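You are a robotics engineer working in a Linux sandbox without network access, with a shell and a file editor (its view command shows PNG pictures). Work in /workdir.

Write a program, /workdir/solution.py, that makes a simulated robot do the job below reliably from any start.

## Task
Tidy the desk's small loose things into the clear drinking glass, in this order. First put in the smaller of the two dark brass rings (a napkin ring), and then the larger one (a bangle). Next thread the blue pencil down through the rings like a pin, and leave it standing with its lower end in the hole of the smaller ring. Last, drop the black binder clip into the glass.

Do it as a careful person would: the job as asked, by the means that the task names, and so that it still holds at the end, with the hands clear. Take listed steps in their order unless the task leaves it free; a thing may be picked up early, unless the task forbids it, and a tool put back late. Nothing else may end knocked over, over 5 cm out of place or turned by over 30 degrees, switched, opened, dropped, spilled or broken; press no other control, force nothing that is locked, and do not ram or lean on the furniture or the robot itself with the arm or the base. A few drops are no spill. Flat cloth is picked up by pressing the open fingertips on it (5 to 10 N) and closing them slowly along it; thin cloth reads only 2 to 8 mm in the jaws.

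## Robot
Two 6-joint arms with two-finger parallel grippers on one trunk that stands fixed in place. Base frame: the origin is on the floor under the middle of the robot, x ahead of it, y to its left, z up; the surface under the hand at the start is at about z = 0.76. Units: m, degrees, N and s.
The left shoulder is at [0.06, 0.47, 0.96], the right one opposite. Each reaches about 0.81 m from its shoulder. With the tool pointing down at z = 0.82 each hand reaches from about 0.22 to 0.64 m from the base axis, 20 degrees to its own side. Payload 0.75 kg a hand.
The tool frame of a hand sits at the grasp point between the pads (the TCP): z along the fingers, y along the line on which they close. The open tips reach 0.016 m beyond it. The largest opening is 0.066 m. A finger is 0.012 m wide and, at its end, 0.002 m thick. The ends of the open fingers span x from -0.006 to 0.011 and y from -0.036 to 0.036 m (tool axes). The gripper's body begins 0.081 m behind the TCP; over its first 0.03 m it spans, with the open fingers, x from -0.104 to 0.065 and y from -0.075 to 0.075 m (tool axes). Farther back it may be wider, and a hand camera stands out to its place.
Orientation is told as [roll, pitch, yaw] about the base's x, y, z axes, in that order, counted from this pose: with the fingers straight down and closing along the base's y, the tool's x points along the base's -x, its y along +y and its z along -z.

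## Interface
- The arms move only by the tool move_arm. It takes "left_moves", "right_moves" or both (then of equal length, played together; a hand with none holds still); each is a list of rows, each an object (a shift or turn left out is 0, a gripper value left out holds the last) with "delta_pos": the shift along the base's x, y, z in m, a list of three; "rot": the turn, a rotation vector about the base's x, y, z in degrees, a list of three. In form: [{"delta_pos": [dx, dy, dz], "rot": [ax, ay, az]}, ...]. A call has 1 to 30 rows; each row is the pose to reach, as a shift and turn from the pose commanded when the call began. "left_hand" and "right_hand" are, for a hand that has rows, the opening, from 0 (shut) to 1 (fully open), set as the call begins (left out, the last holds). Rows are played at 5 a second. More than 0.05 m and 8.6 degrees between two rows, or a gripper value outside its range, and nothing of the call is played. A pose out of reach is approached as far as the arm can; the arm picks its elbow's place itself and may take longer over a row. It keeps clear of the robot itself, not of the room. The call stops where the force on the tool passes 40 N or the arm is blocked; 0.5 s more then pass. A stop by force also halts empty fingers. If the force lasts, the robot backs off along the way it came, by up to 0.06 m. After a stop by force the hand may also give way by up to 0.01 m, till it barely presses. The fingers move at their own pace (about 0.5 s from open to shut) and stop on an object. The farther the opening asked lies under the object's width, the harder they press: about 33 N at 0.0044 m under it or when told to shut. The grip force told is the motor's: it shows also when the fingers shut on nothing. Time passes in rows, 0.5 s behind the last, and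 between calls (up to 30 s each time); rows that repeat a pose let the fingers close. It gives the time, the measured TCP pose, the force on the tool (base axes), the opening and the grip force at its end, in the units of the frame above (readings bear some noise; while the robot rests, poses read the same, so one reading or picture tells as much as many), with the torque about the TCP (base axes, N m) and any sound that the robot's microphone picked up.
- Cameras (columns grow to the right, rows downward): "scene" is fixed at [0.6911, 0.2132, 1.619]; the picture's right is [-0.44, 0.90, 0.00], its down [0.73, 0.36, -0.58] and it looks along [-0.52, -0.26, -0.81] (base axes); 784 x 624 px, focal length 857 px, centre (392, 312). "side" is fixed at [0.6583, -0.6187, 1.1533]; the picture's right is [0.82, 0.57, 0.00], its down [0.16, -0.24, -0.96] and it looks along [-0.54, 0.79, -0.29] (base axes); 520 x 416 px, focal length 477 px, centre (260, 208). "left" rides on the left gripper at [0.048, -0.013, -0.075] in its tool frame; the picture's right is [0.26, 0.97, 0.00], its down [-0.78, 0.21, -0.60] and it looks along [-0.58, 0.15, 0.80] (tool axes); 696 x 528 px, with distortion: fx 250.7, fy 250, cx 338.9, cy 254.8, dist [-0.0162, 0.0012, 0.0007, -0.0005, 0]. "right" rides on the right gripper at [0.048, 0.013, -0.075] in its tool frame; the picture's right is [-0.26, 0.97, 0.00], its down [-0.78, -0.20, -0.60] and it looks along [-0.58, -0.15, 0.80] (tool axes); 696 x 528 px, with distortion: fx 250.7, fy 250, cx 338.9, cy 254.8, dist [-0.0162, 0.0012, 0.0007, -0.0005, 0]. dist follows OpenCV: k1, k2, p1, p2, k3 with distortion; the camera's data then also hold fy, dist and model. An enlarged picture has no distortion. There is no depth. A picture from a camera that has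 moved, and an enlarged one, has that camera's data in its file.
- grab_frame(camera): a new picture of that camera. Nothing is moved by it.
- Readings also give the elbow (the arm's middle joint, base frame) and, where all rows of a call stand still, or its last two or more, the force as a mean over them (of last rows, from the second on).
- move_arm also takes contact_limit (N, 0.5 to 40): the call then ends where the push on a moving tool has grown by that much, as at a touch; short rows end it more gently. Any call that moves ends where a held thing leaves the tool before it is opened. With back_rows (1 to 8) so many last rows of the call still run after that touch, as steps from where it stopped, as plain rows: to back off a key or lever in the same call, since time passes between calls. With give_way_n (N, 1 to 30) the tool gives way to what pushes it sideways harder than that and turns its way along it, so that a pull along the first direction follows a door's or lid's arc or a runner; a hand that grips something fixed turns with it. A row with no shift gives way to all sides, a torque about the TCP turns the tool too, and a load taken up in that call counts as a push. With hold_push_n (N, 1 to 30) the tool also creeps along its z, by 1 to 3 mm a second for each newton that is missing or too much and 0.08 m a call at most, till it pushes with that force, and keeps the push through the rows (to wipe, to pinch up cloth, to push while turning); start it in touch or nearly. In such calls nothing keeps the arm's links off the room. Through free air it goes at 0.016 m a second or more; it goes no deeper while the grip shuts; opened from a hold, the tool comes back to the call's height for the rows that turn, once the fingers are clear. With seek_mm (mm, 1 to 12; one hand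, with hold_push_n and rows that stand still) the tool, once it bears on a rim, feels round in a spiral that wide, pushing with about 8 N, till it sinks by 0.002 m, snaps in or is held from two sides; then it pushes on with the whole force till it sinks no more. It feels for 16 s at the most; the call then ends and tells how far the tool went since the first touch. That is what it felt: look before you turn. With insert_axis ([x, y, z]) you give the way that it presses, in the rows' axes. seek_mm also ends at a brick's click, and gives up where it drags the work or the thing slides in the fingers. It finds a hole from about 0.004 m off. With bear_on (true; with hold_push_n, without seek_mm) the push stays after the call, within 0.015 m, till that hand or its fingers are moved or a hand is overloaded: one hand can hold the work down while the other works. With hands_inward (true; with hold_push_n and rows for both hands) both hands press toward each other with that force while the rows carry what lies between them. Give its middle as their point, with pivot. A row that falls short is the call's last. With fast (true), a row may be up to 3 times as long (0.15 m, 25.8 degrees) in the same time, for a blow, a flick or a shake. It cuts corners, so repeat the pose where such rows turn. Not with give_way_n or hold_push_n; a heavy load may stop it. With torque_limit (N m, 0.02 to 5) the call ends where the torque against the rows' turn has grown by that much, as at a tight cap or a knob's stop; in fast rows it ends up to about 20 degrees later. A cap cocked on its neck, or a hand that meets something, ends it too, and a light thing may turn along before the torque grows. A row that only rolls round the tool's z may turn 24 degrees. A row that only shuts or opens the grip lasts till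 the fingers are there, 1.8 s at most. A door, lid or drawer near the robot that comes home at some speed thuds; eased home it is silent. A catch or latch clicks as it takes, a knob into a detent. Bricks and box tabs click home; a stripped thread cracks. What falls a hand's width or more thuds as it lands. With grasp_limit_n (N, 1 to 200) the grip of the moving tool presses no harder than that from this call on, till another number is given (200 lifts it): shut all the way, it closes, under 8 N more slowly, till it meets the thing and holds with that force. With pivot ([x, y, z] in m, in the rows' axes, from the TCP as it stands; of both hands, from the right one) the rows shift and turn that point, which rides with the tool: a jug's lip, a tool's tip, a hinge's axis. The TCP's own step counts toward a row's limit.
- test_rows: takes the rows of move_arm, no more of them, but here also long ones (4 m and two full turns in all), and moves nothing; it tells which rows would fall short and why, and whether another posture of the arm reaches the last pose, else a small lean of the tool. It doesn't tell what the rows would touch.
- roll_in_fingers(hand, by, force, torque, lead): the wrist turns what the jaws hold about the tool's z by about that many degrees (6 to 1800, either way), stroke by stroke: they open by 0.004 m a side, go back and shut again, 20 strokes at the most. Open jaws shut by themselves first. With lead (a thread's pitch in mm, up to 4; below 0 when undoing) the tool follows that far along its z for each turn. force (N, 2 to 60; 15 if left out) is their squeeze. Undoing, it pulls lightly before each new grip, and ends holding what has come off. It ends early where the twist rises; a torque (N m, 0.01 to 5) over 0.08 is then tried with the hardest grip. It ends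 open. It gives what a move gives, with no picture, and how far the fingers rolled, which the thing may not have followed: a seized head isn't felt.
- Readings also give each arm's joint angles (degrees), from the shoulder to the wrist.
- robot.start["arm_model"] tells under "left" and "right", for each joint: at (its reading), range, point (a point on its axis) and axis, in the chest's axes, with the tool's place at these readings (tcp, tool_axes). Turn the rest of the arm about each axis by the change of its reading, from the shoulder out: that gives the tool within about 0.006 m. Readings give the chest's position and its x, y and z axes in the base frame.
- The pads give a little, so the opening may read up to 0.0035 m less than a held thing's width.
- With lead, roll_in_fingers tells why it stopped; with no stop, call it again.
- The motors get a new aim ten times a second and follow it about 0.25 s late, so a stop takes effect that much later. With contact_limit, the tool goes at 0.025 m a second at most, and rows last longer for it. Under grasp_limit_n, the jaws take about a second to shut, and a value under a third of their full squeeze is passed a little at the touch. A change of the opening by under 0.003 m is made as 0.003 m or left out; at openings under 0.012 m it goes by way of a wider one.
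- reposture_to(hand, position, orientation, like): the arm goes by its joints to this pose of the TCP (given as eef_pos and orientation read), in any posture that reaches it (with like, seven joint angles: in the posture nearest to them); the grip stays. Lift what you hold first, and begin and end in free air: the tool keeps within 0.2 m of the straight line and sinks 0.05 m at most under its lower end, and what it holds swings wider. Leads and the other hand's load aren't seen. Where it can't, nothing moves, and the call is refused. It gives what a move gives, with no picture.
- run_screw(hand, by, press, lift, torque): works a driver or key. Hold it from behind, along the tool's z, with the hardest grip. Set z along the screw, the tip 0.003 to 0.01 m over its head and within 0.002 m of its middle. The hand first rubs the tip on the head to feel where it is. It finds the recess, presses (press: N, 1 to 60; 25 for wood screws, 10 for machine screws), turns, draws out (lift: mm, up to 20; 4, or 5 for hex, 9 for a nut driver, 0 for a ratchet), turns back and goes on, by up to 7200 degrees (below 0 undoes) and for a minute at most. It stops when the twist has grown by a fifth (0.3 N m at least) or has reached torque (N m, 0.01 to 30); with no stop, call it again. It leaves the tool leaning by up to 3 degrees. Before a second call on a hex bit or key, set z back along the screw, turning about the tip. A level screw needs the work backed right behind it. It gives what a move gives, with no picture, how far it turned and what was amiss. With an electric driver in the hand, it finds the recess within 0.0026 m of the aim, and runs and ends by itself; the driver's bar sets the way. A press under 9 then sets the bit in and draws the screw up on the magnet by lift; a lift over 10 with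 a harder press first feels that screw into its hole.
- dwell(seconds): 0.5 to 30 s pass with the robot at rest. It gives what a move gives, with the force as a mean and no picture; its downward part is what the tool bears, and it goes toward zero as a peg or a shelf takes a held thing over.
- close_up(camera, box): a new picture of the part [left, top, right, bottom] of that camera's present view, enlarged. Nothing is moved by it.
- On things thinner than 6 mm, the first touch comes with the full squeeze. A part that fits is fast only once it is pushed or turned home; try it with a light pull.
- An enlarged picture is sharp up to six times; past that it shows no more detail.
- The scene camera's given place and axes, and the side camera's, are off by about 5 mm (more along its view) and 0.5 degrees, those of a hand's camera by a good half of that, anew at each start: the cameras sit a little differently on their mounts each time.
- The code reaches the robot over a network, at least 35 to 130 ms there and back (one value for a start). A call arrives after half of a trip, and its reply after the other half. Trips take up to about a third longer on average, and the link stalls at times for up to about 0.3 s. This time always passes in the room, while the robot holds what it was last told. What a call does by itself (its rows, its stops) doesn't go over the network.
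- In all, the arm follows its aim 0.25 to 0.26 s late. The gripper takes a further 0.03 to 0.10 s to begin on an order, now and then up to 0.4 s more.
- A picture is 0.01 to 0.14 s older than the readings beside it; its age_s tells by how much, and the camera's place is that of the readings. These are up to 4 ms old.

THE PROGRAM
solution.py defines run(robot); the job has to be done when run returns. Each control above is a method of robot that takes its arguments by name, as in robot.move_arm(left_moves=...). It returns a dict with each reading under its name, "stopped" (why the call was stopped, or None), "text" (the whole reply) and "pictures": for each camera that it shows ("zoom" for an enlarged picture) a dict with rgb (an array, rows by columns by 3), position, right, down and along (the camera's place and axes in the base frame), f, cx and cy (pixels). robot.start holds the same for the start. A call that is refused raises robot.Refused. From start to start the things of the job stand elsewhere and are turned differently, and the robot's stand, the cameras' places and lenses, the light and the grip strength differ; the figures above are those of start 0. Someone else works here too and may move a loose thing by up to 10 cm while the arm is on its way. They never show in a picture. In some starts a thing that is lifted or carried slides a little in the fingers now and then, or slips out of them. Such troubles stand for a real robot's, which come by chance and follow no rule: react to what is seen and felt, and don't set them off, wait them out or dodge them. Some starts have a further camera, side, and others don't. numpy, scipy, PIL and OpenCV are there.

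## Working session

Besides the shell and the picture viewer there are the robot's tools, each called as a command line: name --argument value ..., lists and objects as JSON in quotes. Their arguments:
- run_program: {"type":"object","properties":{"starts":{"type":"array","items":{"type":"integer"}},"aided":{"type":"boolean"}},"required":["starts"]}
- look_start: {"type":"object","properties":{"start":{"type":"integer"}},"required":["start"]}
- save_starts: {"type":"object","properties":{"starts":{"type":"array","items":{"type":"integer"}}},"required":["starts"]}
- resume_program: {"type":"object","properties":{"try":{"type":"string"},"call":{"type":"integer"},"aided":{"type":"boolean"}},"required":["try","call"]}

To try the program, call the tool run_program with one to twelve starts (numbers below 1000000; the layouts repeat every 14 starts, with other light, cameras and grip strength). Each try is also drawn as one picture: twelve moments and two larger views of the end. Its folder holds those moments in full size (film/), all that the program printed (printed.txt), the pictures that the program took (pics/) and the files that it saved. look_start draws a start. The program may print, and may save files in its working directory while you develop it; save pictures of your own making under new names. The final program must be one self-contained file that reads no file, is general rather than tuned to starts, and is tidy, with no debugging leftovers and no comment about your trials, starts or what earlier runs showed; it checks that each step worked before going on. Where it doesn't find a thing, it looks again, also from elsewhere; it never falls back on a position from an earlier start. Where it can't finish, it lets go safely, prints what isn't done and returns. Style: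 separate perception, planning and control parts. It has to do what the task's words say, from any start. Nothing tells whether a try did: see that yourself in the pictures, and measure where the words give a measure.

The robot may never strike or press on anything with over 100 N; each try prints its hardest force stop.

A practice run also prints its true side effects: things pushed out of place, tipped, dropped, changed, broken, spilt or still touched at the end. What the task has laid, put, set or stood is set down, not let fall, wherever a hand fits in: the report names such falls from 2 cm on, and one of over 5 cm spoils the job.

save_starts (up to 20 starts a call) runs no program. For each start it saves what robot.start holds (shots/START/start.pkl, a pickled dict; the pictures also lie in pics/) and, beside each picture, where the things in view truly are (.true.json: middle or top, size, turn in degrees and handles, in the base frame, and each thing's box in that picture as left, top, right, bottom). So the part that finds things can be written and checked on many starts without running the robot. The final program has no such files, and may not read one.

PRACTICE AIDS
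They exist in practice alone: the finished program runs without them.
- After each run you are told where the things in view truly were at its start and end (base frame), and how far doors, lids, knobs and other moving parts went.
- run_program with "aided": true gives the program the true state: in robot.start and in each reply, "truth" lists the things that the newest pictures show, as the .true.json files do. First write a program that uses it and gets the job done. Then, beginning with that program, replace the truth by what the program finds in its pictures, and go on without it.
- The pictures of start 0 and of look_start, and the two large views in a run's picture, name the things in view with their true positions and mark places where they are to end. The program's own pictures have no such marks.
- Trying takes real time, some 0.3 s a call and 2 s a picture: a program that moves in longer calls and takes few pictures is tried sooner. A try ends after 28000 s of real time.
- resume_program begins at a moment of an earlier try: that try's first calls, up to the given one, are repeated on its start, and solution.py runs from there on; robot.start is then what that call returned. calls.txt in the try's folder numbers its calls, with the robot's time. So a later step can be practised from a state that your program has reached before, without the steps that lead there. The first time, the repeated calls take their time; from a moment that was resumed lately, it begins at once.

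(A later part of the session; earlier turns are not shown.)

View /workdir/v/b.png

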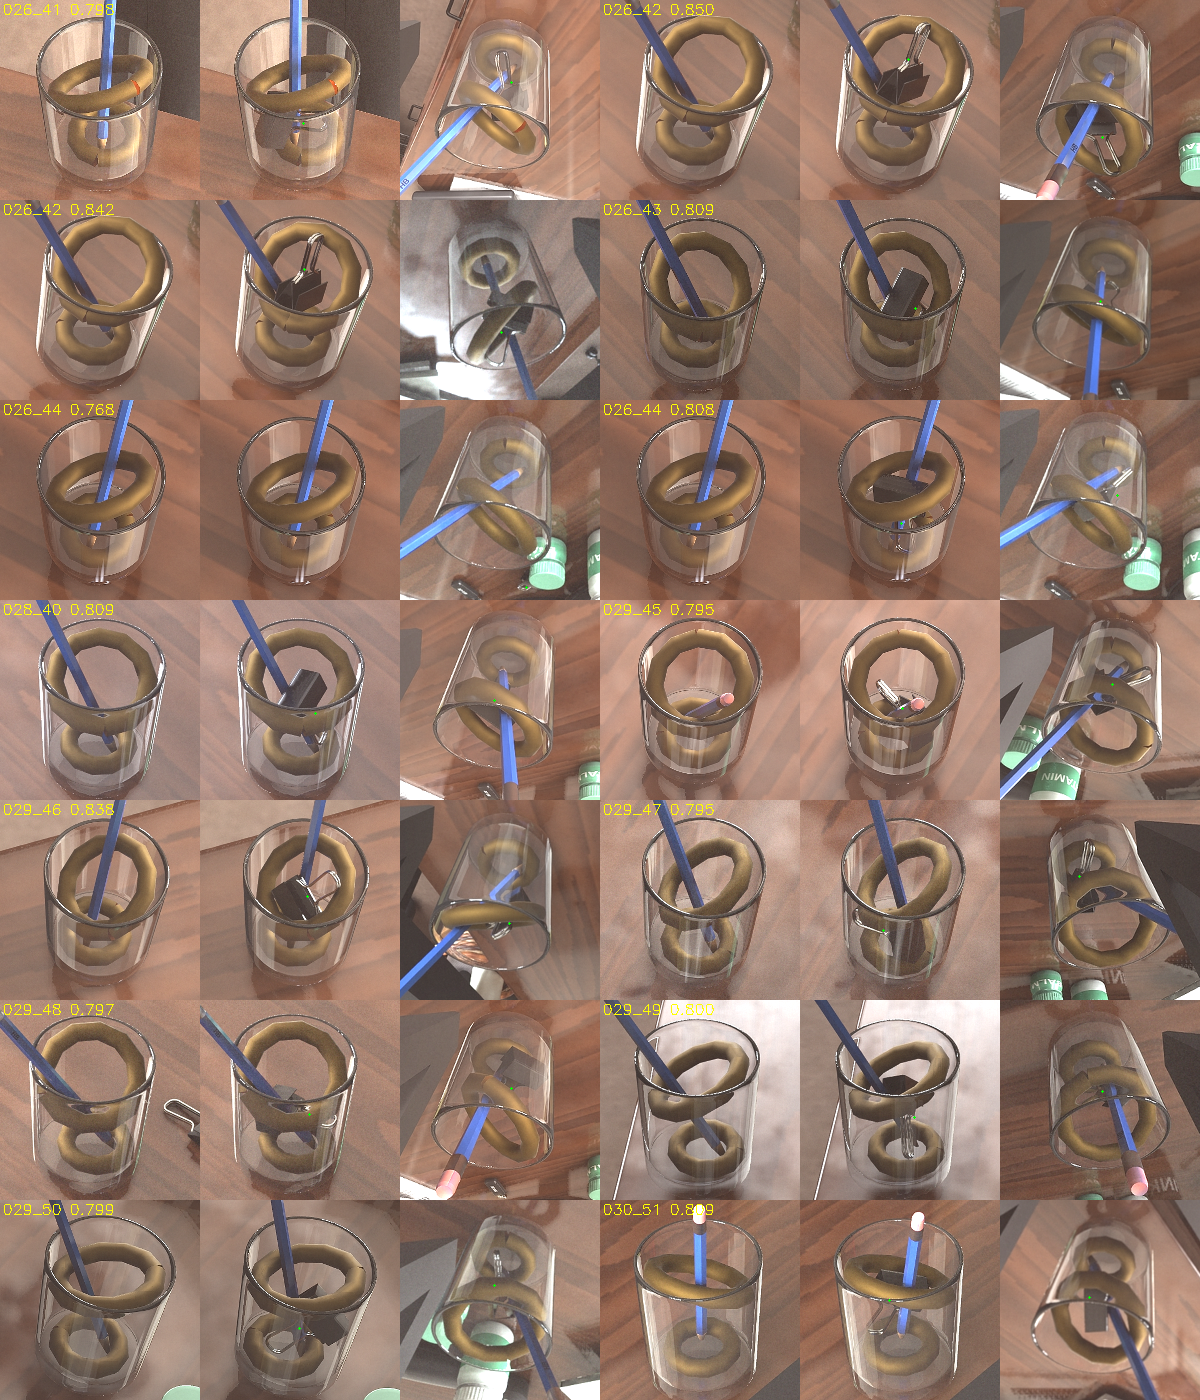

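View /workdir/v/a.png

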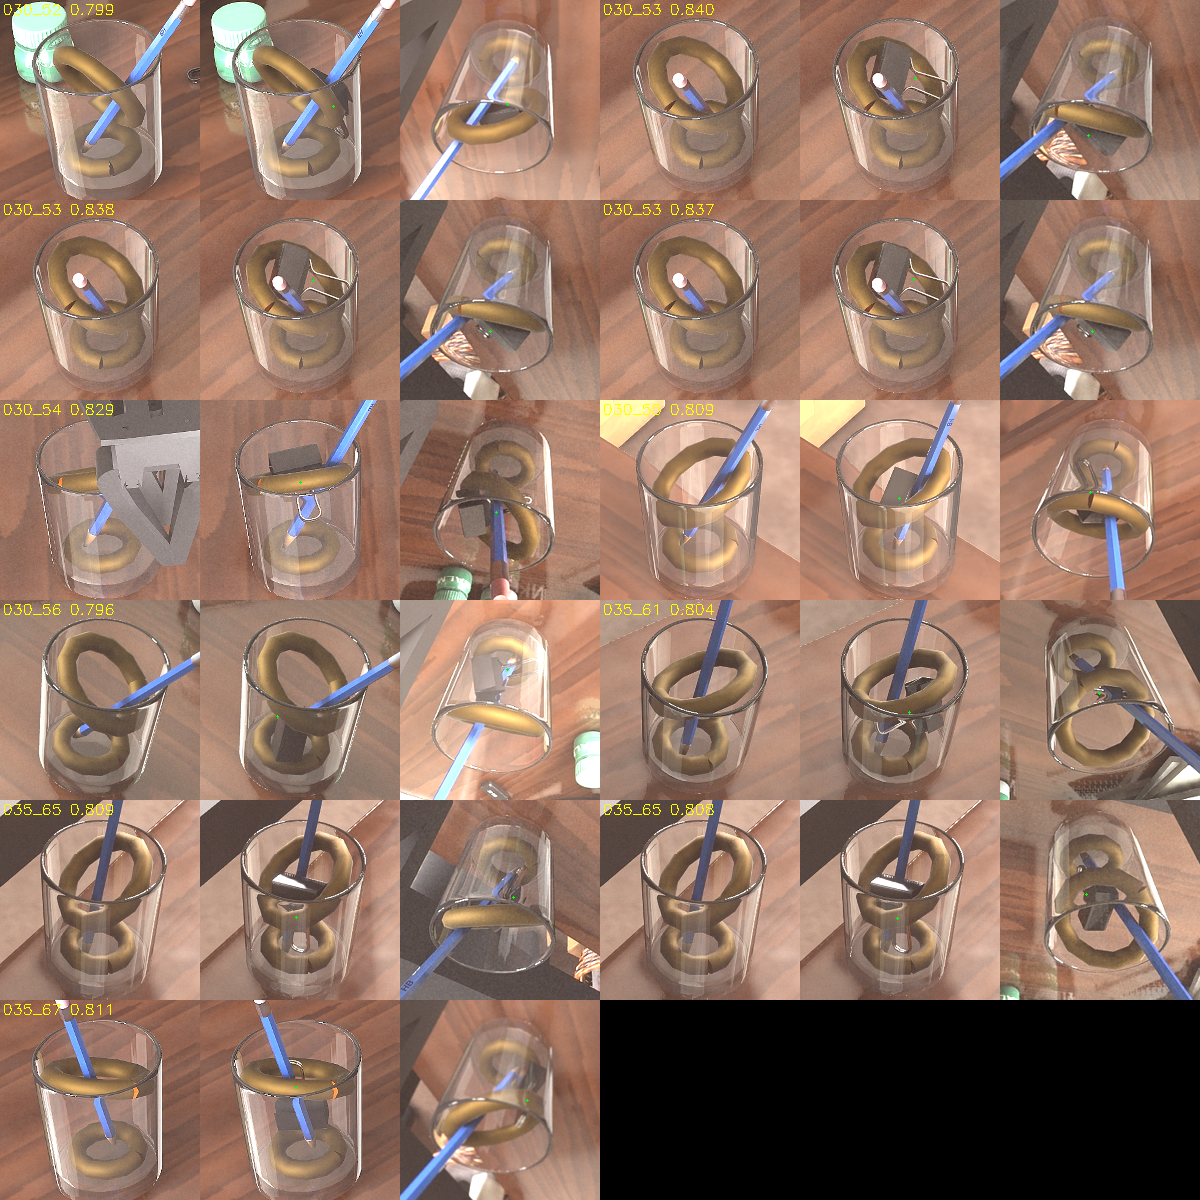

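```bash
cd /workdir; sed -n '/^class Patch/,/^def climb/p' src/10_camera.py; sed -n '/^class View/,/^def hide_fingers/p' src/10_camera.py | head -80
```

```text
class Patch:
    """A view laid out on a plane at a fixed scale, with the colour measures that tell the things from wood."""

    def __init__(self, view, centre, half, step, axes=np.eye(3)):
        self.view, self.centre, self.step, self.axes = view, np.asarray(centre, float), step, axes
        self.middle = np.round(np.broadcast_to(half, 2) / step).astype(int)
        cells = np.stack(np.meshgrid(*[np.arange(2 * n + 1) for n in self.middle]), axis=-1)
        pixels = view.project(self.point(cells))
        self.seen = (lookup(view.clear, pixels) > 0.99).astype(np.float32)
        red, green, blue = np.moveaxis(np.log(lookup(view.rgb, pixels) + 4), -1, 0)
        self.light = (red + green + blue) / 3
        self.redness = red - blue
        self.brass = (green - blue) - 0.55 * (red - green)

    def point(self, cells):
        """The points of the plane at (column, row) places."""
        return self.centre + (self.step * (np.asarray(cells) - self.middle)) @ self.axes[:, :2].T

    def cell(self, points):
        """The (column, row) places at which the camera sees any points."""
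        eye = (self.view.position - self.centre) @ self.axes
        rays = (points - self.view.position) @ self.axes
        return (eye[:2] - rays[..., :2] * eye[2] / rays[..., 2:]) / self.step + self.middle

    def at(self, image, points):
        return lookup(image, self.cell(points))

    def blur(self, image, sigma):
        return blur(image * self.seen, sigma / self.step) / (blur(self.seen, sigma / self.step) + 1e-4)

    def peaks(self, image, apart, count):
        """The points at which an image is highest, best first."""
        size = int(apart / self.step) | 1
        rows, columns = np.nonzero((image >= cv2.dilate(image, np.ones((size, size)))) & (image > 0.02))
        best = np.argsort(-image[rows, columns])[:count]
        return self.point(np.column_stack([columns[best], rows[best]]))


def hide_fingers(view, pos, axes, gap):
    """Mark the parts of a hand's picture that its own gripper fills."""
    for side in (-1, 1):
        for back in ([-0.0015, 0.03], [0.03, 0.047], [0.047, 0.085]):
            edges = [finger_edge(np.array(back), gap + wider, x, side, outer) + [0.001 * x, 0, 0]
                     for x in (-1, 0, 1) for outer, wider in ((True, 0.002), (False, -0.003))]
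            view.hide(pos + np.vstack(edges) @ axes.T)
    view.hide(pos + grid([-0.06], np.linspace(-0.15, 0.15, 7), [-0.047, -0.09]) @ axes.T)


def hide_thing(view, thing):
    """Mark the parts of a picture that a thing fills."""
    centres, radius = thing.spine()
    for centre in centres:
        view.hide(centre + (radius + 0.003) * circle(1.0, 10) @ view.axes.T)


def finger_outline(gap):
    """Points on the fingertips' outline as a hand's camera sees it, and points just beyond each of them."""
    points, beyond = [], []
    for side in (-1, 1):
        near = finger_edge(np.array([0.0, 0.025]), gap, 1, side)
        far = finger_edge(np.array([0.0, 0.03]), gap, -1, side, outer=False)
        for first, last in (near, far, (finger_edge(0.0, gap, 1, side, outer=False), far[0])):
            run = np.linspace(first, last, 12)[1:-1]
            points.append(run)
            beyond.append(run + 0.01 * (last - first))
    return np.vstack(points), np.vstack(beyond)


def fit_mount(shots):
    """Where a hand's camera sits beside its given place, in tool axes, from the fingertips in its pictures."""
    edges = 0
    for shot in shots:
        logs = np.log(blur(shot.view.rgb, 1.0) + 4)
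        dx, dy = cv2.Sobel(logs, -1, 1, 0), cv2.Sobel(logs, -1, 0, 1)
        tensor = np.stack([(dx * dx).sum(-1), 2 * (dx * dy).sum(-1), (dy * dy).sum(-1)], axis=-1)
        edges = edges + tensor / (tensor[..., :1] + tensor[..., 2:] + 0.02) ** 0.8
    view, axes = shots[-1].view, shots[-1].axes
    points, beyond = (shots[-1].pos + p @ axes.T for p in finger_outline(shots[-1].gap))
    along = unit(view.project(beyond) - view.project(points))
    across = np.stack([along[:, 1] ** 2, -along[:, 0] * along[:, 1], along[:, 0] ** 2], axis=-1)

    def score(shifts):
        pixels = view.project(points - (shifts @ axes.T)[:, None])
        return (lookup(edges, pixels) * across).sum(-1).mean(-1)

    return climb(score, np.zeros((1, 3)), [0.001, 0.001, 0.001], (11, 2, 2))[0]
class View:
    """A picture, the camera that took it, and which of its pixels show the room."""

    def __init__(self, picture, gains):
        self.rgb = picture["rgb"] * gains
        self.position = np.array(picture["position"], float)
        self.axes = np.column_stack([picture["right"], picture["down"], picture["along"]])
        self.focal = np.array([picture["f"], picture.get("fy", picture["f"])])
        self.middle = np.array([picture["cx"], picture["cy"]])
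        self.lens = picture.get("dist", np.zeros(4))[:4]
        self.clear = np.ones(self.rgb.shape[:2], np.float32)

    def moved(self, shift=0.0, spin=np.eye(3), pivot=0.0):
        """The same picture, held to be taken from a corrected place."""
        other = copy.copy(self)
        other.position = pivot + spin @ (self.position - pivot) + shift
        other.axes = spin @ self.axes
        other.clear = self.clear.copy()
        return other

    def project(self, points):
        local = (points - self.position) @ self.axes
        depth = np.maximum(local[..., 2], 0.3 * np.linalg.norm(local, axis=-1))
        x, y = local[..., 0] / depth, local[..., 1] / depth
        k1, k2, p1, p2 = self.lens
        r2 = x * x + y * y
        swell = 1 + k1 * r2 + k2 * r2 * r2
        return self.middle + self.focal * np.stack([x * swell + 2 * p1 * x * y + p2 * (r2 + 2 * x * x),
                                                    y * swell + 2 * p2 * x * y + p1 * (r2 + 2 * y * y)], axis=-1)

    def shows(self, points):
        return lookup(self.clear, self.project(points)) > 0.99

    def hide(self, points):
        """Mark what lies behind the convex hull of some points as not seen."""
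        cv2.fillConvexPoly(self.clear, cv2.convexHull(self.project(points).astype(np.int32)), 0)

    def grain(self, point):
        """The size of a pixel at a point."""
        return norm(point - self.position) / self.focal[0]


class Patch:
    """A view laid out on a plane at a fixed scale, with the colour measures that tell the things from wood."""

    def __init__(self, view, centre, half, step, axes=np.eye(3)):
        self.view, self.centre, self.step, self.axes = view, np.asarray(centre, float), step, axes
        self.middle = np.round(np.broadcast_to(half, 2) / step).astype(int)
        cells = np.stack(np.meshgrid(*[np.arange(2 * n + 1) for n in self.middle]), axis=-1)
        pixels = view.project(self.point(cells))
        self.seen = (lookup(view.clear, pixels) > 0.99).astype(np.float32)
        red, green, blue = np.moveaxis(np.log(lookup(view.rgb, pixels) + 4), -1, 0)
        self.light = (red + green + blue) / 3
        self.redness = red - blue
        self.brass = (green - blue) - 0.55 * (red - green)

    def point(self, cells):
        """The points of the plane at (column, row) places."""
        return self.centre + (self.step * (np.asarray(cells) - self.middle)) @ self.axes[:, :2].T

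    def cell(self, points):
        """The (column, row) places at which the camera sees any points."""
        eye = (self.view.position - self.centre) @ self.axes
        rays = (points - self.view.position) @ self.axes
        return (eye[:2] - rays[..., :2] * eye[2] / rays[..., 2:]) / self.step + self.middle

    def at(self, image, points):
        return lookup(image, self.cell(points))

    def blur(self, image, sigma):
        return blur(image * self.seen, sigma / self.step) / (blur(self.seen, sigma / self.step) + 1e-4)

    def peaks(self, image, apart, count):
        """The points at which an image is highest, best first."""
        size = int(apart / self.step) | 1
        rows, columns = np.nonzero((image >= cv2.dilate(image, np.ones((size, size)))) & (image > 0.02))
        best = np.argsort(-image[rows, columns])[:count]
        return self.point(np.column_stack([columns[best], rows[best]]))
```

```bash
cd /workdir; md5sum solution.py; wc -l src/*.py; ls runs | tail -12; diff -r src bak/src_run034 && echo same
```

```text
c0e0d72ba65f7ddf0c7cae3521e6f2bc  solution.py
   243 src/00_base.py
   176 src/10_camera.py
   365 src/20_things.py
   276 src/25_room.py
    83 src/27_watch.py
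   480 src/30_plan.py
   164 src/40_control.py
   270 src/45_hands.py
   186 src/50_job.py
  2243 total
032_start58
033_start58
034_start63
034_start64
034_start65
034_start66
034_start67
034_start68
035_start61
035_start65
035_start67
036_start67
same
```

```bash
cd /workdir; cat src/50_job.py
```

```text
# ======================================================================================
# The job
# ======================================================================================


class Job:
    """Puts the things into the glass one by one, and looks how each has come to lie before going on."""

    ORDER = (RING, BANGLE, PENCIL, CLIP)
    LOOKOUTS = ((0.31, 0.2, 1.04), (0.47, 0.2, 1.04), (0.36, 0.32, 1.04), (0.4, 0.12, 1.02))
    TRIES, MENDS = 10, 2
    TOO_STEEP = 40

    def __init__(self, robot):
        self.rig = Rig(robot)
        self.eyes = Eyes(self.rig)
        self.room = self.survey()
        self.watch, self.planner = Watch(self.eyes, self.room), Planner(self.rig, self.room, self.eyes)
        self.hands = Hands(self.rig, self.room, self.watch, self.planner)

    def survey(self):
        """Look at the desk from above with all cameras, till every thing is found."""
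        shots = list(self.eyes.first)
        for count, place in enumerate(self.LOOKOUTS):
            for arm in self.rig.arms.values():
                arm.follow(in_rows(arm.kin, np.linspace(arm.q, arm.kin.joints(arm.on_own_side(place), TOOL_DOWN), 40)))
            shots += [self.eyes.shoot(camera) for camera in self.eyes.gains]
            things = self.eyes.calibrate(shots) if count else {}
            if len(things) == len(SURE):
                break
        if GLASS not in things:
            raise Trouble("the glass was not found")
        return Room([self.eyes.corrected(shot) for shot in shots], things)

    def inspect(self, kind, by_far_hand=False, demand=1.0):
        """Look into the glass for a thing, and at what it may have shifted there."""
        glass = self.room.things[GLASS].point
        first, second = sorted(self.rig.arms.values(), key=lambda arm: norm(arm.pos - glass), reverse=by_far_hand)
        try:
            if by_far_hand:
                self.hands.park()
            views = next(self.hands.surround(first, 0.12))
        except Trouble:
            self.hands.park()
            views = next(self.hands.surround(second, 0.12))
        for other in {kind} | self.room.inside - {RING}:
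            self.watch.in_glass(views, other, demand if other == kind else 1.0)
        self.planner.review()

    def locate(self, kind):
        """Find a thing on the desk or in the glass, from more and more places; tells whether it was found.

        One that has left the desk is sought in the glass first, but for the clip, which is hard to make out there.
        """
        if kind not in self.room.things and kind != CLIP:
            self.inspect(kind)
        if kind not in self.room.inside:
            self.hands.park()
            self.watch.glance()
        if kind not in self.room.things:
            self.inspect(kind)
        for place in self.LOOKOUTS:
            for arm in self.rig.arms.values():
                if kind not in self.room.things:
                    self.hands.park()
                    self.hands.travel(arm, arm.on_own_side(place), TOOL_DOWN, FULL_GAP)
                    self.watch.glance(arm.side)
        return kind in self.room.things

    def bring(self, kind):
        """Take a thing into the glass, or to a place on the desk from which it can be taken there."""
        self.hands.park()
        self.planner.review()
        pick = self.planner.pick(kind)
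        if not np.isfinite(pick.cost):
            raise Trouble(f"the {kind} can't be reached")
        self.planner.failed.append(pick)
        self.hands.take(pick)
        if pick.relay:
            self.hands.set_down(pick.relay)
        else:
            self.deliver(self.hands.thread if kind == PENCIL else self.hands.put_in)
        self.planner.failed.pop()

    def deliver(self, action):
        """Bring what is held into the glass; if that fails with the thing still in hand, look again and try anew."""
        try:
            action()
        except Trouble as trouble:
            self.hands.check_hold()
            if not self.hands.held:
                raise
            print(f"{trouble}; trying again")
            self.hands.park()
            self.hands.glance()
            self.planner.review()
            action()

    def pencil_strays(self):
        """Whether the pencil is clearly seen to stand beside the napkin ring."""
        pencil, ring = self.room.things[PENCIL], self.room.things[RING]
        crossing = pencil.point + pencil.way * (ring.point - pencil.point)[2] / pencil.way[2]
        return pencil.score > 0.7 and norm(crossing - ring.point) > RADIUS[RING] + 0.003

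    def needs_mending(self, kind):
        """Whether a thing in the glass has to be handled again; a stray pencil is first looked at from elsewhere.

        The bangle and the clip may catch in the mouth, and the bangle may stand too steeply for the rest to pass.
        """
        if kind == PENCIL:
            if self.pencil_strays():
                self.inspect(RING, by_far_hand=True)
            return self.pencil_strays()
        thing = self.room.things[kind]
        if kind == BANGLE:
            return angle_between(thing.way, UP) > self.TOO_STEEP or thing.point[2] > RIM_Z + 0.003
        return kind == CLIP and thing.point[2] > RIM_Z - 0.012

    def mend(self, kind):
        """Thread the pencil anew, or push a thing down; a weak sighting then counts for more than the one before."""
        if kind == PENCIL:
            self.hands.draw_out()
            self.deliver(self.hands.thread)
        else:
            self.hands.push_down(kind)
            self.inspect(kind, demand=0.8)

    def do(self, kind):
        """Work on a thing till it is seen to lie well in the glass; after any trouble, look for it anew."""
        mends = 0
        for _ in range(self.TRIES):
            try:
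                self.hands.empty()
                if not self.locate(kind):
                    break
                if kind not in self.room.inside:
                    self.bring(kind)
                elif mends < self.MENDS and self.needs_mending(kind):
                    mends += 1
                    self.mend(kind)
                else:
                    break
            except Trouble as trouble:
                print(trouble)
        if kind not in self.room.inside:
            raise Trouble(f"the {kind} could not be {'brought in' if kind in self.room.things else 'found'}")

    def fault(self, kind):
        """What is wrong with the way a thing lies; or None."""
        if kind not in self.room.inside:
            return f"the {kind} is not in the glass"
        if kind == PENCIL:
            return "the pencil's end is not in the napkin ring" if self.pencil_strays() else None
        if self.room.things[kind].point[2] > self.room.things[GLASS].point[2]:
            return f"the {kind} lies on the mouth of the glass"
        return None

    def finish(self):
        """Leave the hands empty and clear of everything."""
        for _ in range(3):
            try:
                self.hands.empty()
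                self.hands.park()
                return
            except Trouble as trouble:
                print(trouble)


def run(robot):
    """Do the job, leave the hands clear, and tell what is not done."""
    try:
        job = Job(robot)
    except Exception as trouble:
        print(f"Nothing is done: {trouble}")
        return
    try:
        for kind in job.ORDER:
            job.do(kind)
    except Exception as trouble:
        print(f"Given up: {trouble}")
    finally:
        job.finish()
    for fault in filter(None, map(job.fault, job.ORDER)):
        print(f"Not done: {fault}")
```

```bash
cd /workdir; cat src/27_watch.py
```

```text
class Watch:
    """Keeps the room's things up to date from new pictures."""

    def __init__(self, eyes, room):
        self.eyes, self.room = eyes, room

    def glance(self, camera="scene", held=None):
        """Follow whatever has moved on the desk, as far as a camera shows it; a kind that is held isn't sought."""
        view = self.eyes.look(camera)
        self.glass_moved(view)
        for kind in [kind for kind in SURE if kind not in self.room.inside | {GLASS, held}]:
            known = self.room.things.get(kind)
            thing = known and spot(view, kind, known.middle(), (0.025, 0.025)) or spot(view, kind)
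            if not thing or known and known.apart(thing) < 0.012:
                continue
            if not (self.behind_glass(view, thing) or self.room.mistakes(thing)):
                self.room.things[kind] = thing

    def glass_moved(self, view=None):
        """Follow the glass if the scene camera, or a given view, shows it elsewhere; tells whether that is far."""
        view, known = view or self.eyes.look("scene"), self.room.things[GLASS]
        glass = spot(view, GLASS, known.point, (0.025, 0.025)) or spot(view, GLASS, demand=1.15)
        return glass is not None and known.apart(glass) > 0.006 and self.room.follow_glass(glass) > 0.03

    def behind_glass(self, view, thing):
        """Whether a thing that seems to lie on the desk may be in the glass instead."""
        centres = thing.spine()[0]
        rays = np.linspace(centres, [on_plane(view, centre, RIM_Z) for centre in centres], 10)
        return (self.room.from_glass(rays).min(axis=0) < 0).mean() > 0.25

    def thing(self, side, kind):
        """The thing that a hand is over, from that hand's camera; or None."""
        known = self.room.things[kind]
        view = self.eyes.look(side)
        thing = spot(view, kind, known.middle(), (0.03, 0.03), 0.5, known.way)
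        if thing is None:
            thing = spot(view, kind, known.middle(), (0.13, 0.13))
            return None if thing is None or self.room.mistakes(thing) else thing
        return thing

    def glass(self, side, load, higher):
        """The glass, from the camera of a hand over it, to which it may seem higher than it is; or None.

        A weak match will do where no other is found.
        """
        view = self.eyes.look(side)
        if load:
            hide_thing(view, load)
        search = partial(spot, view.moved(-higher * UP), GLASS, self.room.things[GLASS].point)
        glass = search((0.025, 0.025), 0.4) or search((0.13, 0.13)) or search((0.025, 0.025), 0.4, demand=0.85)
        return glass and replace(glass, point=glass.point + higher * UP)

    def aligned(self, camera, kinds, top):
        """A list of one enlarged view of the glass and some height over it; it is empty if the glass isn't seen.

        The view is brought into agreement with the glass and with some kinds of ring in it.
        """
        glass, reach = self.room.things[GLASS], 0.02 if camera == "scene" else 0.035
        rings = [self.room.things[kind] for kind in kinds if kind in self.room.inside]
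        box = glass.point + np.vstack([circle(0.04 + reach, 8) + height * UP for height in (-0.08, top)])
        view, match = align(self.eyes.look(camera, box), glass, rings, reach)
        return [view] if match > (0.36, 0.3, 0.27)[len(rings)] else []

    def in_glass(self, views, kind, demand=1.0):
        """Note how some views show a thing in the glass or on its mouth, if they do so well enough."""
        rim = self.room.things[GLASS].point
        floor = rim + (FLOOR_Z - REST_Z[GLASS]) * UP
        if kind == RING:
            sideways = np.arange(-2, 3) * 0.004
            thing = fit_ring(views, Thing(kind, floor + TUBE * UP), (sideways, sideways, [0, 0.008, 0.016]),
                             np.arange(-60, 61, 20))
        elif kind == BANGLE:
            heights = np.arange(-0.03, 0.011, 0.004)
            thing = fit_ring(views, Thing(kind, rim), ([0], [0], heights), np.arange(-80, 81, 10))
        elif kind == PENCIL:
            thing = fit_standing_pencil(views, floor)
        else:
            thing = fit_dark_lump(views, kind, floor)
        if thing.score > demand * IN_GLASS[kind] and norm((thing.point - rim)[:2]) < RADIUS[GLASS]:
            self.room.things[kind] = thing
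            self.room.inside.add(kind)
```

```bash
cd /workdir; cat src/20_things.py
```

```text
# ======================================================================================
# Perception: the things
# ======================================================================================


def soft(x, scale):
    """Squash values into -1 to 1, so that no one spot decides a match."""
    return x / np.sqrt(x * x + scale * scale)


def share(values, seen, least=0.5):
    """The mean of the values that were seen; it shrinks where less than a share of them was."""
    return (values * seen).sum(-1) / np.maximum(seen.sum(-1), least * seen.shape[-1])


def across(patch, points, tangents, offsets):
    """Places in a patch at some distances to the side of a curve in space, as the camera sees it."""
    sideways = unit(np.cross(tangents, points - patch.view.position))
    cells = patch.cell(points)
    per_metre = (patch.cell(points + 0.002 * sideways) - cells) / 0.002
    return cells + np.reshape(offsets, (-1,) + (1,) * cells.ndim) * per_metre


def hoop(centres, frames, radius, count):
    """Points and tangents of circles."""
    spokes = circle(1.0, count)
    flipped = np.swapaxes(frames, -1, -2)
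    return centres[:, None] + radius * spokes @ flipped, np.cross(UP, spokes) @ flipped


def line_strength(patch, images, cells):
    """How much the middle of three rows of places stands out as a thin line, light or dark, and greyer."""
    light, redness = (lookup(image, cells) for image in images)
    bright = np.minimum(light[1] - light[0], light[1] - light[2])
    dark = np.minimum(light[0] - light[1], light[2] - light[1])
    grey = np.minimum(redness[0], redness[2]) - redness[1]
    strength = np.maximum(np.maximum(bright, dark), 0) + np.maximum(grey, 0)
    return strength / (strength + 0.08), lookup(patch.seen, cells).min(axis=0) > 0.99


def sight_frame(view, point):
    """Axes whose third runs along the line of sight to a point."""
    ray = unit(point - view.position)
    first = unit(np.cross(view.axes[:, 1], ray))
    return np.column_stack([first, np.cross(ray, first), ray])


def ring_match(patch, brass, kind, least, centres, frames):
    """How well brass rings at these places and in these planes fit a patch, up to 1."""
    cells = across(patch, *hoop(centres, frames, RADIUS[kind], 36), [-0.0078, -0.0035, 0.0035, 0.0078])
    values, seen = lookup(brass, cells), lookup(patch.seen, cells) > 0.99
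    steps = soft(np.concatenate([values[1] - values[0], values[2] - values[3]], axis=-1), 0.15)
    return share(steps, np.concatenate([seen[0] & seen[1], seen[2] & seen[3]], axis=-1), least)


def rim_match(patch, images, least, centres, frames):
    """How well the glass's rim at these places and in these planes fits a patch, up to 1."""
    width = max(0.0028, 2.2 * patch.view.grain(patch.centre))
    cells = across(patch, *hoop(centres, frames, RADIUS[GLASS], 72), [-width, 0, width])
    return share(*line_strength(patch, images, cells), least)


def round_match(patch, kind, least):
    """The function that tells how well a ring or the rim, given by centres and frames, fits a patch."""
    if kind == GLASS:
        return partial(rim_match, patch, [patch.blur(image, 0.0006) for image in (patch.light, patch.redness)], least)
    return partial(ring_match, patch, patch.blur(patch.brass, 0.001), kind, least)


def fit_round(view, kind, guess, least):
    """Refine a level ring or the glass's rim; its size in the picture tells how far off it is."""
    patch = Patch(view, guess, RADIUS[kind] + 0.03, np.clip(0.8 * view.grain(guess), 0.0004, 0.001))
    match = round_match(patch, kind, least)
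    sight = sight_frame(view, guess)
    deep = 0.025 * norm(guess - view.position)

    def score(rows):
        return match(guess + rows @ sight.T, np.eye(3)) - 0.002 * (rows[:, 2] / deep) ** 2

    best, value = climb(score, np.zeros((1, 3)), [0.0012, 0.0012, deep], ((3, 3, 4), 2, 2))
    return Thing(kind, guess + sight @ best, UP, value)


def kernel_grid(patch, half):
    steps = np.arange(-int(half / patch.step), int(half / patch.step) + 1) * patch.step
    return np.meshgrid(steps, steps)


def ring_spots(patch, kind):
    """How much each place of a patch looks like the middle of a brass ring."""
    x, y = kernel_grid(patch, RADIUS[kind] + 0.016)
    off = np.hypot(x, y) - RADIUS[kind]
    brass = soft(patch.blur(patch.brass, 0.0012) - np.median(patch.brass[patch.seen > 0]) - 0.08, 0.1) / 2
    means = []
    for zone in (abs(off) < 0.004, (off < -0.008) & (off > -0.016), (off > 0.008) & (off < 0.014)):
        kernel = (zone / zone.sum()).astype(np.float32)
        cover = cv2.filter2D(patch.seen, -1, kernel, borderType=cv2.BORDER_CONSTANT)
        means.append(cv2.filter2D(brass * patch.seen, -1, kernel) / np.maximum(cover, 0.4))
    return means[0] - np.maximum(means[1], means[2])


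def rim_spots(patch):
    """How much the edges round each place of a patch run along a circle as wide as the glass's rim."""
    tensor = 0
    for image in (patch.light, patch.redness):
        image = patch.blur(image, 0.001)
        xx, xy, yy = (cv2.Sobel(image, -1, *order) * (0.001 / patch.step) ** 2 for order in ((2, 0), (1, 1), (0, 2)))
        tensor = tensor + np.stack([xx * xx - yy * yy, 2 * xy * (xx + yy), xx * xx + yy * yy + 2 * xy * xy], axis=-1)
    tensor = tensor * cv2.erode(patch.seen, np.ones((7, 7)))[..., None]
    x, y = kernel_grid(patch, RADIUS[GLASS] + 0.006)
    band = np.exp(-0.5 * ((np.hypot(x, y) - RADIUS[GLASS]) / 0.0016) ** 2)
    twice = 2 * np.arctan2(y, x)
    return sum(cv2.filter2D(tensor[..., i] / (tensor[..., 2] + 0.003), -1, band * wave(twice) / band.sum(),
                            borderType=cv2.BORDER_CONSTANT) for i, wave in enumerate((np.cos, np.sin)))


def blackness(patch):
    """How much each place of a patch is without colour and no lighter than the wood."""
    seen = patch.seen > 0
    wood = seen & (patch.redness >= np.percentile(patch.redness[seen], 60))
    redness, brass, light = (patch.blur(image, 0.001) for image in (patch.redness, patch.brass, patch.light))
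    colour = np.hypot(redness / max(0.5 * np.median(redness[wood]), 0.12), brass / 0.15)
    return patch.seen / (1 + colour ** 4) * (0.5 - 0.5 * soft(light - np.median(light[wood]) - 0.25, 0.08))


def clip_spots(patch):
    """How much each place of a patch looks like a small black thing."""
    black = blackness(patch)
    return (patch.blur(black, 0.006) - patch.blur(black, 0.02)) * patch.seen


CLIP_BODY = np.array([[x, y, z] for y in (-0.016, 0.016)
                      for x, z in ((-0.0105, -0.006), (0.011, -0.006), (-0.006, 0.0095), (0.011, -0.002))])
CLIP_WIRE = np.array([[0.017, -0.005], [0.036, -0.0057], [0.040, -0.003],
                      [0.040, 0.003], [0.036, 0.0057], [0.017, 0.005]])


def clip_outline(ray):
    """Points and tangents round the clip's body as seen along a ray, and along its handles; all in its own axes."""
    flat = CLIP_BODY[:, :2] - CLIP_BODY[:, 2:] * ray[:2] / ray[2]
    hull = cv2.convexHull(flat.astype(np.float32))[:, 0]
    curves = []
    for corners, count, height in ((np.vstack([hull, hull[:1]]), 40, 0.0), (CLIP_WIRE, 24, -0.002)):
        run = np.r_[0, np.cumsum(np.linalg.norm(np.diff(corners, axis=0), axis=1))]
        marks = np.linspace(0, run[-1], count + 1)
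        path = np.column_stack([np.interp(marks, run, corners[:, 0]), np.interp(marks, run, corners[:, 1]),
                                np.full(count + 1, height)])
        curves += [(path[1:] + path[:-1]) / 2, unit(np.diff(path, axis=0))]
    return curves


def fit_clip(view, guess):
    """Fit the outline of the clip's body and the wire of its handles about a place on the desk."""
    patch = Patch(view, guess, 0.065, np.clip(0.8 * view.grain(guess), 0.0004, 0.001))
    fine = [patch.blur(image, 0.0005) for image in (patch.light, patch.redness)]
    light, redness = (patch.blur(image, 0.0009) for image in (patch.light, patch.redness))
    black = blackness(patch)
    width = max(0.002, 2 * view.grain(guess))

    def score(rows):
        scores = np.zeros(len(rows))
        for yaw in np.unique(rows[:, 2]):
            chosen, frame = rows[:, 2] == yaw, axis_turn(2, yaw)
            centres = (guess + rows[chosen] * [1, 1, 0])[:, None]
            body, body_way, wire, wire_way = (c @ frame.T for c in clip_outline((guess - view.position) @ frame))
            cells = across(patch, centres + body, body_way, [0.0018, -0.0018, 0.004, -0.005])
            bright, red, dark = (lookup(image, cells) for image in (light, redness, black))
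            seen = lookup(patch.seen, cells).min(axis=0) > 0.99
            edge = share(soft(red[1] - red[0] + 0.5 * np.clip(bright[1] - bright[0], -0.1, 0.15), 0.1), seen, 0.8)
            solid = share(dark[2] - dark[3], seen, 0.8)
            line = share(*line_strength(patch, fine, across(patch, centres + wire, wire_way, [-width, 0, width])), 0.7)
            scores[chosen] = np.cbrt(np.maximum(edge, 0) * np.maximum(solid, 0) * line)
        return scores

    rough = grid(np.arange(-4, 5) * 0.0017, np.arange(-4, 5) * 0.0017, np.arange(0, 360, 7.5))
    best, value = climb(score, rough, [0.0008, 0.0008, 3.0], (2, 2))
    return Thing(CLIP, guess + best * [1, 1, 0], heading(best[2]), value)


def blueness(patch):
    """How much bluer than grey, and than what lies round it, each place of a patch is."""
    redness = patch.blur(patch.redness, 0.001)
    size = int(0.016 / patch.step) | 1
    around = cv2.morphologyEx(redness, cv2.MORPH_CLOSE, np.ones((size, size)))
    return (np.minimum(around, 0) - redness) * patch.seen


def blue_line(patch, blue, slants):
    """The straight line through the most blue of a patch, at one of some slants to its columns: a point and a way."""
    rows, columns = np.nonzero(blue > max(0.12, 0.35 * blue.max()))
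    if len(rows) * patch.step ** 2 < 0.00008:
        return None
    cells = np.column_stack([columns, rows]).astype(float)
    normals = heading(slants)[:, :2]
    offsets = np.round(cells[::len(cells) // 1500 + 1] @ normals.T * patch.step / 0.002).astype(int)
    votes = np.stack([np.bincount(column - offsets.min(), minlength=np.ptp(offsets) + 1) for column in offsets.T])
    votes = ndimage.uniform_filter1d(votes.astype(float), 3, axis=1)
    angle, offset = np.unravel_index(np.argmax(votes), votes.shape)
    normal = normals[angle]
    middle = normal * (offset + offsets.min()) * 0.002 / patch.step
    for _ in range(3):
        near = cells[abs((cells - middle) @ normal) * patch.step < 0.006]
        middle = near.mean(axis=0)
        way, normal = np.linalg.svd(near - middle, full_matrices=False)[2]
    return patch.point(middle), patch.axes[:, :2] @ way


def pencil_match(patch, blue, tips, way):
    """How well pencils with these tips fit: a wooden point, the blue shaft, and nothing blue beyond."""
    first, last = PENCIL_BLUE
    total = 0
    zones = ((first - 0.009, first - 0.001, 0.5), (first + 0.001, first + 0.009, 1), (first + 0.01, last - 0.01, 2),
             (last - 0.009, last - 0.001, 1), (last + 0.001, last + 0.012, 0.5))
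    for index, (near, far, weight) in enumerate(zones):
        points = tips[:, None] - np.linspace(near, far, 40 if index == 2 else 8)[:, None] * way
        match = soft(patch.at(blue, points) - 0.1, 0.15) * (1 if 0 < index < 4 else -2)
        if index in (0, 4):
            wood = soft(patch.at(patch.brass + 0.5 * patch.redness, points) - 0.2, 0.15)
            match = match + wood * (1 if index == 0 else -1)
        total = total + weight * (match * (patch.at(patch.seen, points) > 0.99)).mean(axis=-1)
    return total / 6


def fit_pencil(patch, pointing=None):
    """The pencil that lies in the plane of a patch; if it is known to point roughly along its columns, that way."""
    blue = blueness(patch)
    line = blue_line(patch, blue, np.arange(180.0) if pointing is None else np.arange(-45.0, 46))
    if line is None:
        return []
    middle, way = line
    found = []
    for way in (way, -way) if pointing is None else [way if way @ pointing > 0 else -way]:
        tips = middle + np.arange(0, PENCIL_LENGTH, 0.0005)[:, None] * way
        scores = pencil_match(patch, blue, tips, way)
        found.append(Thing(PENCIL, tips[np.argmax(scores)], way, float(scores.max())))
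    return [max(found, key=lambda thing: thing.score)]


def find_things(view, kind, centre, half, least=0.75):
    """What in a view may be a thing of some kind, at rest on the desk within a box; best first."""
    centre = at_height(centre, REST_Z[kind])
    patch = Patch(view, centre, np.add(half, 0.1 if kind == PENCIL else 0.045), 0.001)
    if patch.seen.sum() < 1000:
        return []
    if kind == PENCIL:
        return fit_pencil(patch)
    spots = rim_spots(patch) if kind == GLASS else clip_spots(patch) if kind == CLIP else ring_spots(patch, kind)
    guesses = [p for p in patch.peaks(spots, 0.03, 40) if np.all(abs(p - centre)[:2] < half)][:6 if kind == CLIP else 3]
    found = [fit_clip(view, guess) if kind == CLIP else fit_round(view, kind, guess, least) for guess in guesses]
    return sorted(found, key=lambda thing: -thing.score)


def facing_patch(view, point, half):
    """A patch that stands square to the line of sight."""
    return Patch(view, point, half, np.clip(0.8 * view.grain(point), 0.0005, 0.001), sight_frame(view, point))


def fit_ring(views, guess, shifts, tilts, least=0.6):
    """Fit a ring that needn't lie level to some views, starting from the best of some shifts and tilts."""
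    matches = [round_match(facing_patch(view, guess.point, 0.075), guess.kind, least) for view in views]
    frame = guess.frame()

    def score(rows):
        return np.mean([match(guess.point + rows[:, :3], frame @ tipped(rows[:, 3:])) for match in matches], axis=0)

    rough = grid(*shifts, tilts, tilts)
    best, value = climb(score, rough, [0.002, 0.002, 0.002, 5, 5], (2, 2))
    way = (frame @ tipped(best[None, 3:]))[0, :, 2]
    return Thing(guess.kind, guess.point + best[:3], way * np.copysign(1, way[2]), value)


def align(view, glass, rings, reach):
    """Move a view so that it shows the glass and the rings in it where they are held to be; gives it and the match."""
    patch = facing_patch(view, glass.point - 0.03 * UP, 0.085 + reach)
    parts = [(thing, round_match(patch, thing.kind, 0.6)) for thing in (glass, *rings)]
    deep = 0.025 * min(norm(glass.point - view.position), 0.3)

    def score(rows):
        centres, spins = glass.point + rows[:, :3] @ patch.axes.T, tipped(rows[:, 3:])
        matches = [match(centres + spins @ (part.point - glass.point), spins @ part.frame()) for part, match in parts]
        return np.mean(matches, axis=0) - 0.003 * (rows[:, 2] / deep) ** 2 - 0.002 * (rows[:, 3:] ** 2).sum(axis=1)

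    sideways = np.arange(-reach, reach, 0.002)
    rough = grid(sideways, sideways, deep * np.array([-3, 0, 3]), [0], [0])
    best, value = climb(score, rough, [0.0015, 0.0015, deep, 2, 2], (2, 2, 1))
    shift = patch.axes @ best[:3]
    return view.moved(-shift, tipped(best[None, 3:])[0].T, glass.point + shift), value


def fit_upright_pencil(views, guess, doubt):
    """Fit a pencil that points down to its lines in some views; the score counts the views that agree."""
    middle = guess.point - 0.08 * guess.way
    planes = []
    for view in views:
        facing = unit(np.cross(guess.way, middle - view.position))
        axes = np.column_stack([facing, guess.way, np.cross(facing, guess.way)])
        for seen in fit_pencil(Patch(view, middle, (0.03 + 4 * doubt, 0.13), 0.0008, axes), guess.way):
            planes.append((view, seen, unit(np.cross(seen.point - view.position, seen.way))))
    frame = guess.frame()

    def pencil(x):
        return replace(guess, point=guess.point + x[:3], way=unit(frame @ [x[3], x[4], 1]))

    def errors(x):
        trial = pencil(x)
        ends = trial.point - np.array([[0.03], [0.12]]) * trial.way
        rows = []
        for view, seen, normal in planes:
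            lengthwise = np.cross(normal, unit(seen.point - view.position)) @ (trial.point - view.position)
            rows.append(np.r_[(ends - view.position) @ normal / 0.001, lengthwise / 0.004 * (seen.score > 0.55)])
        return np.reshape(rows, (-1, 3))

    fit = least_squares(lambda x: np.r_[errors(x).ravel(), x / ([doubt] * 3 + [8 * doubt] * 2)], np.zeros(5),
                        x_scale=0.01, loss="soft_l1")
    return replace(pencil(fit.x), score=float((abs(errors(fit.x)[:, :2]) < 2.5).all(axis=1).sum()))


def fit_standing_pencil(views, floor):
    """Fit a pencil that stands on the glass's floor and leans through its mouth; a view along it does no harm.

    The score is the share of its blue shaft that the views show, taken together.
    """
    first, last = PENCIL_BLUE
    marks = np.linspace(first, PENCIL_LENGTH, 36)
    signs, worst = np.where(marks < last, 1.0, -1.5), np.where(marks < RIM_Z - FLOOR_Z, -0.1, -1.0)
    mouth = floor + (RIM_Z - FLOOR_Z) * UP
    patches = [facing_patch(view, mouth, 0.16) for view in views]
    blues = [patch.blur(soft(blueness(patch) - 0.1, 0.15), 0.0015) for patch in patches]

    def pencil(rows):
        tips = floor + rows[..., :3]
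        return tips, unit(tips - mouth - rows[..., [3, 4, 4]] * LEVEL)

    def score(rows):
        tips, ways = pencil(rows)
        total = -(rows[:, 2] / 0.03) ** 2
        for patch, blue in zip(patches, blues):
            cells = patch.cell(tips[:, None] - marks[:, None] * ways[:, None])
            lengths = np.linalg.norm(np.gradient(cells, axis=1), axis=-1) * patch.step
            total = total + (np.maximum(lookup(blue, cells), worst) * signs * lengths).sum(axis=1) / (last - first)
        return total

    steps = np.arange(-7, 8) * 0.0045
    rough = grid(steps, steps, [0], steps, steps)
    rough = rough[np.maximum(np.hypot(*rough[:, :2].T), np.hypot(*rough[:, 3:].T)) < 0.034]
    best, value = climb(score, rough, [0.002, 0.002, 0.003, 0.002, 0.002], (2, 2))
    return Thing(PENCIL, *pencil(best), value)


def fit_dark_lump(views, kind, floor):
    """The place over the glass's floor that is blackest in all of some views; the glass's own sheen is lighter."""
    sideways = np.arange(-0.027, 0.028, 0.003)
    places = grid(sideways, sideways, np.arange(0.012, 0.1, 0.003))
    places = floor + places[np.hypot(places[:, 0], places[:, 1]) < 0.025]
    scores = []
    for view in views:
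        patch = facing_patch(view, floor + 0.05 * UP, 0.08)
        red, seen = patch.blur(patch.light + patch.redness / 2, 0.001), patch.seen > 0
        wood = np.median(red[seen & (patch.redness >= np.percentile(patch.redness[seen], 60))])
        dark = blackness(patch) * (0.5 + 0.5 * soft(wood - red - 0.15, 0.06))
        scores.append(patch.at(patch.blur(dark, 0.004), places))
    scores = np.prod(scores, axis=0) ** (1 / len(views))
    return Thing(kind, places[np.argmax(scores)], UP, float(scores.max()))
```

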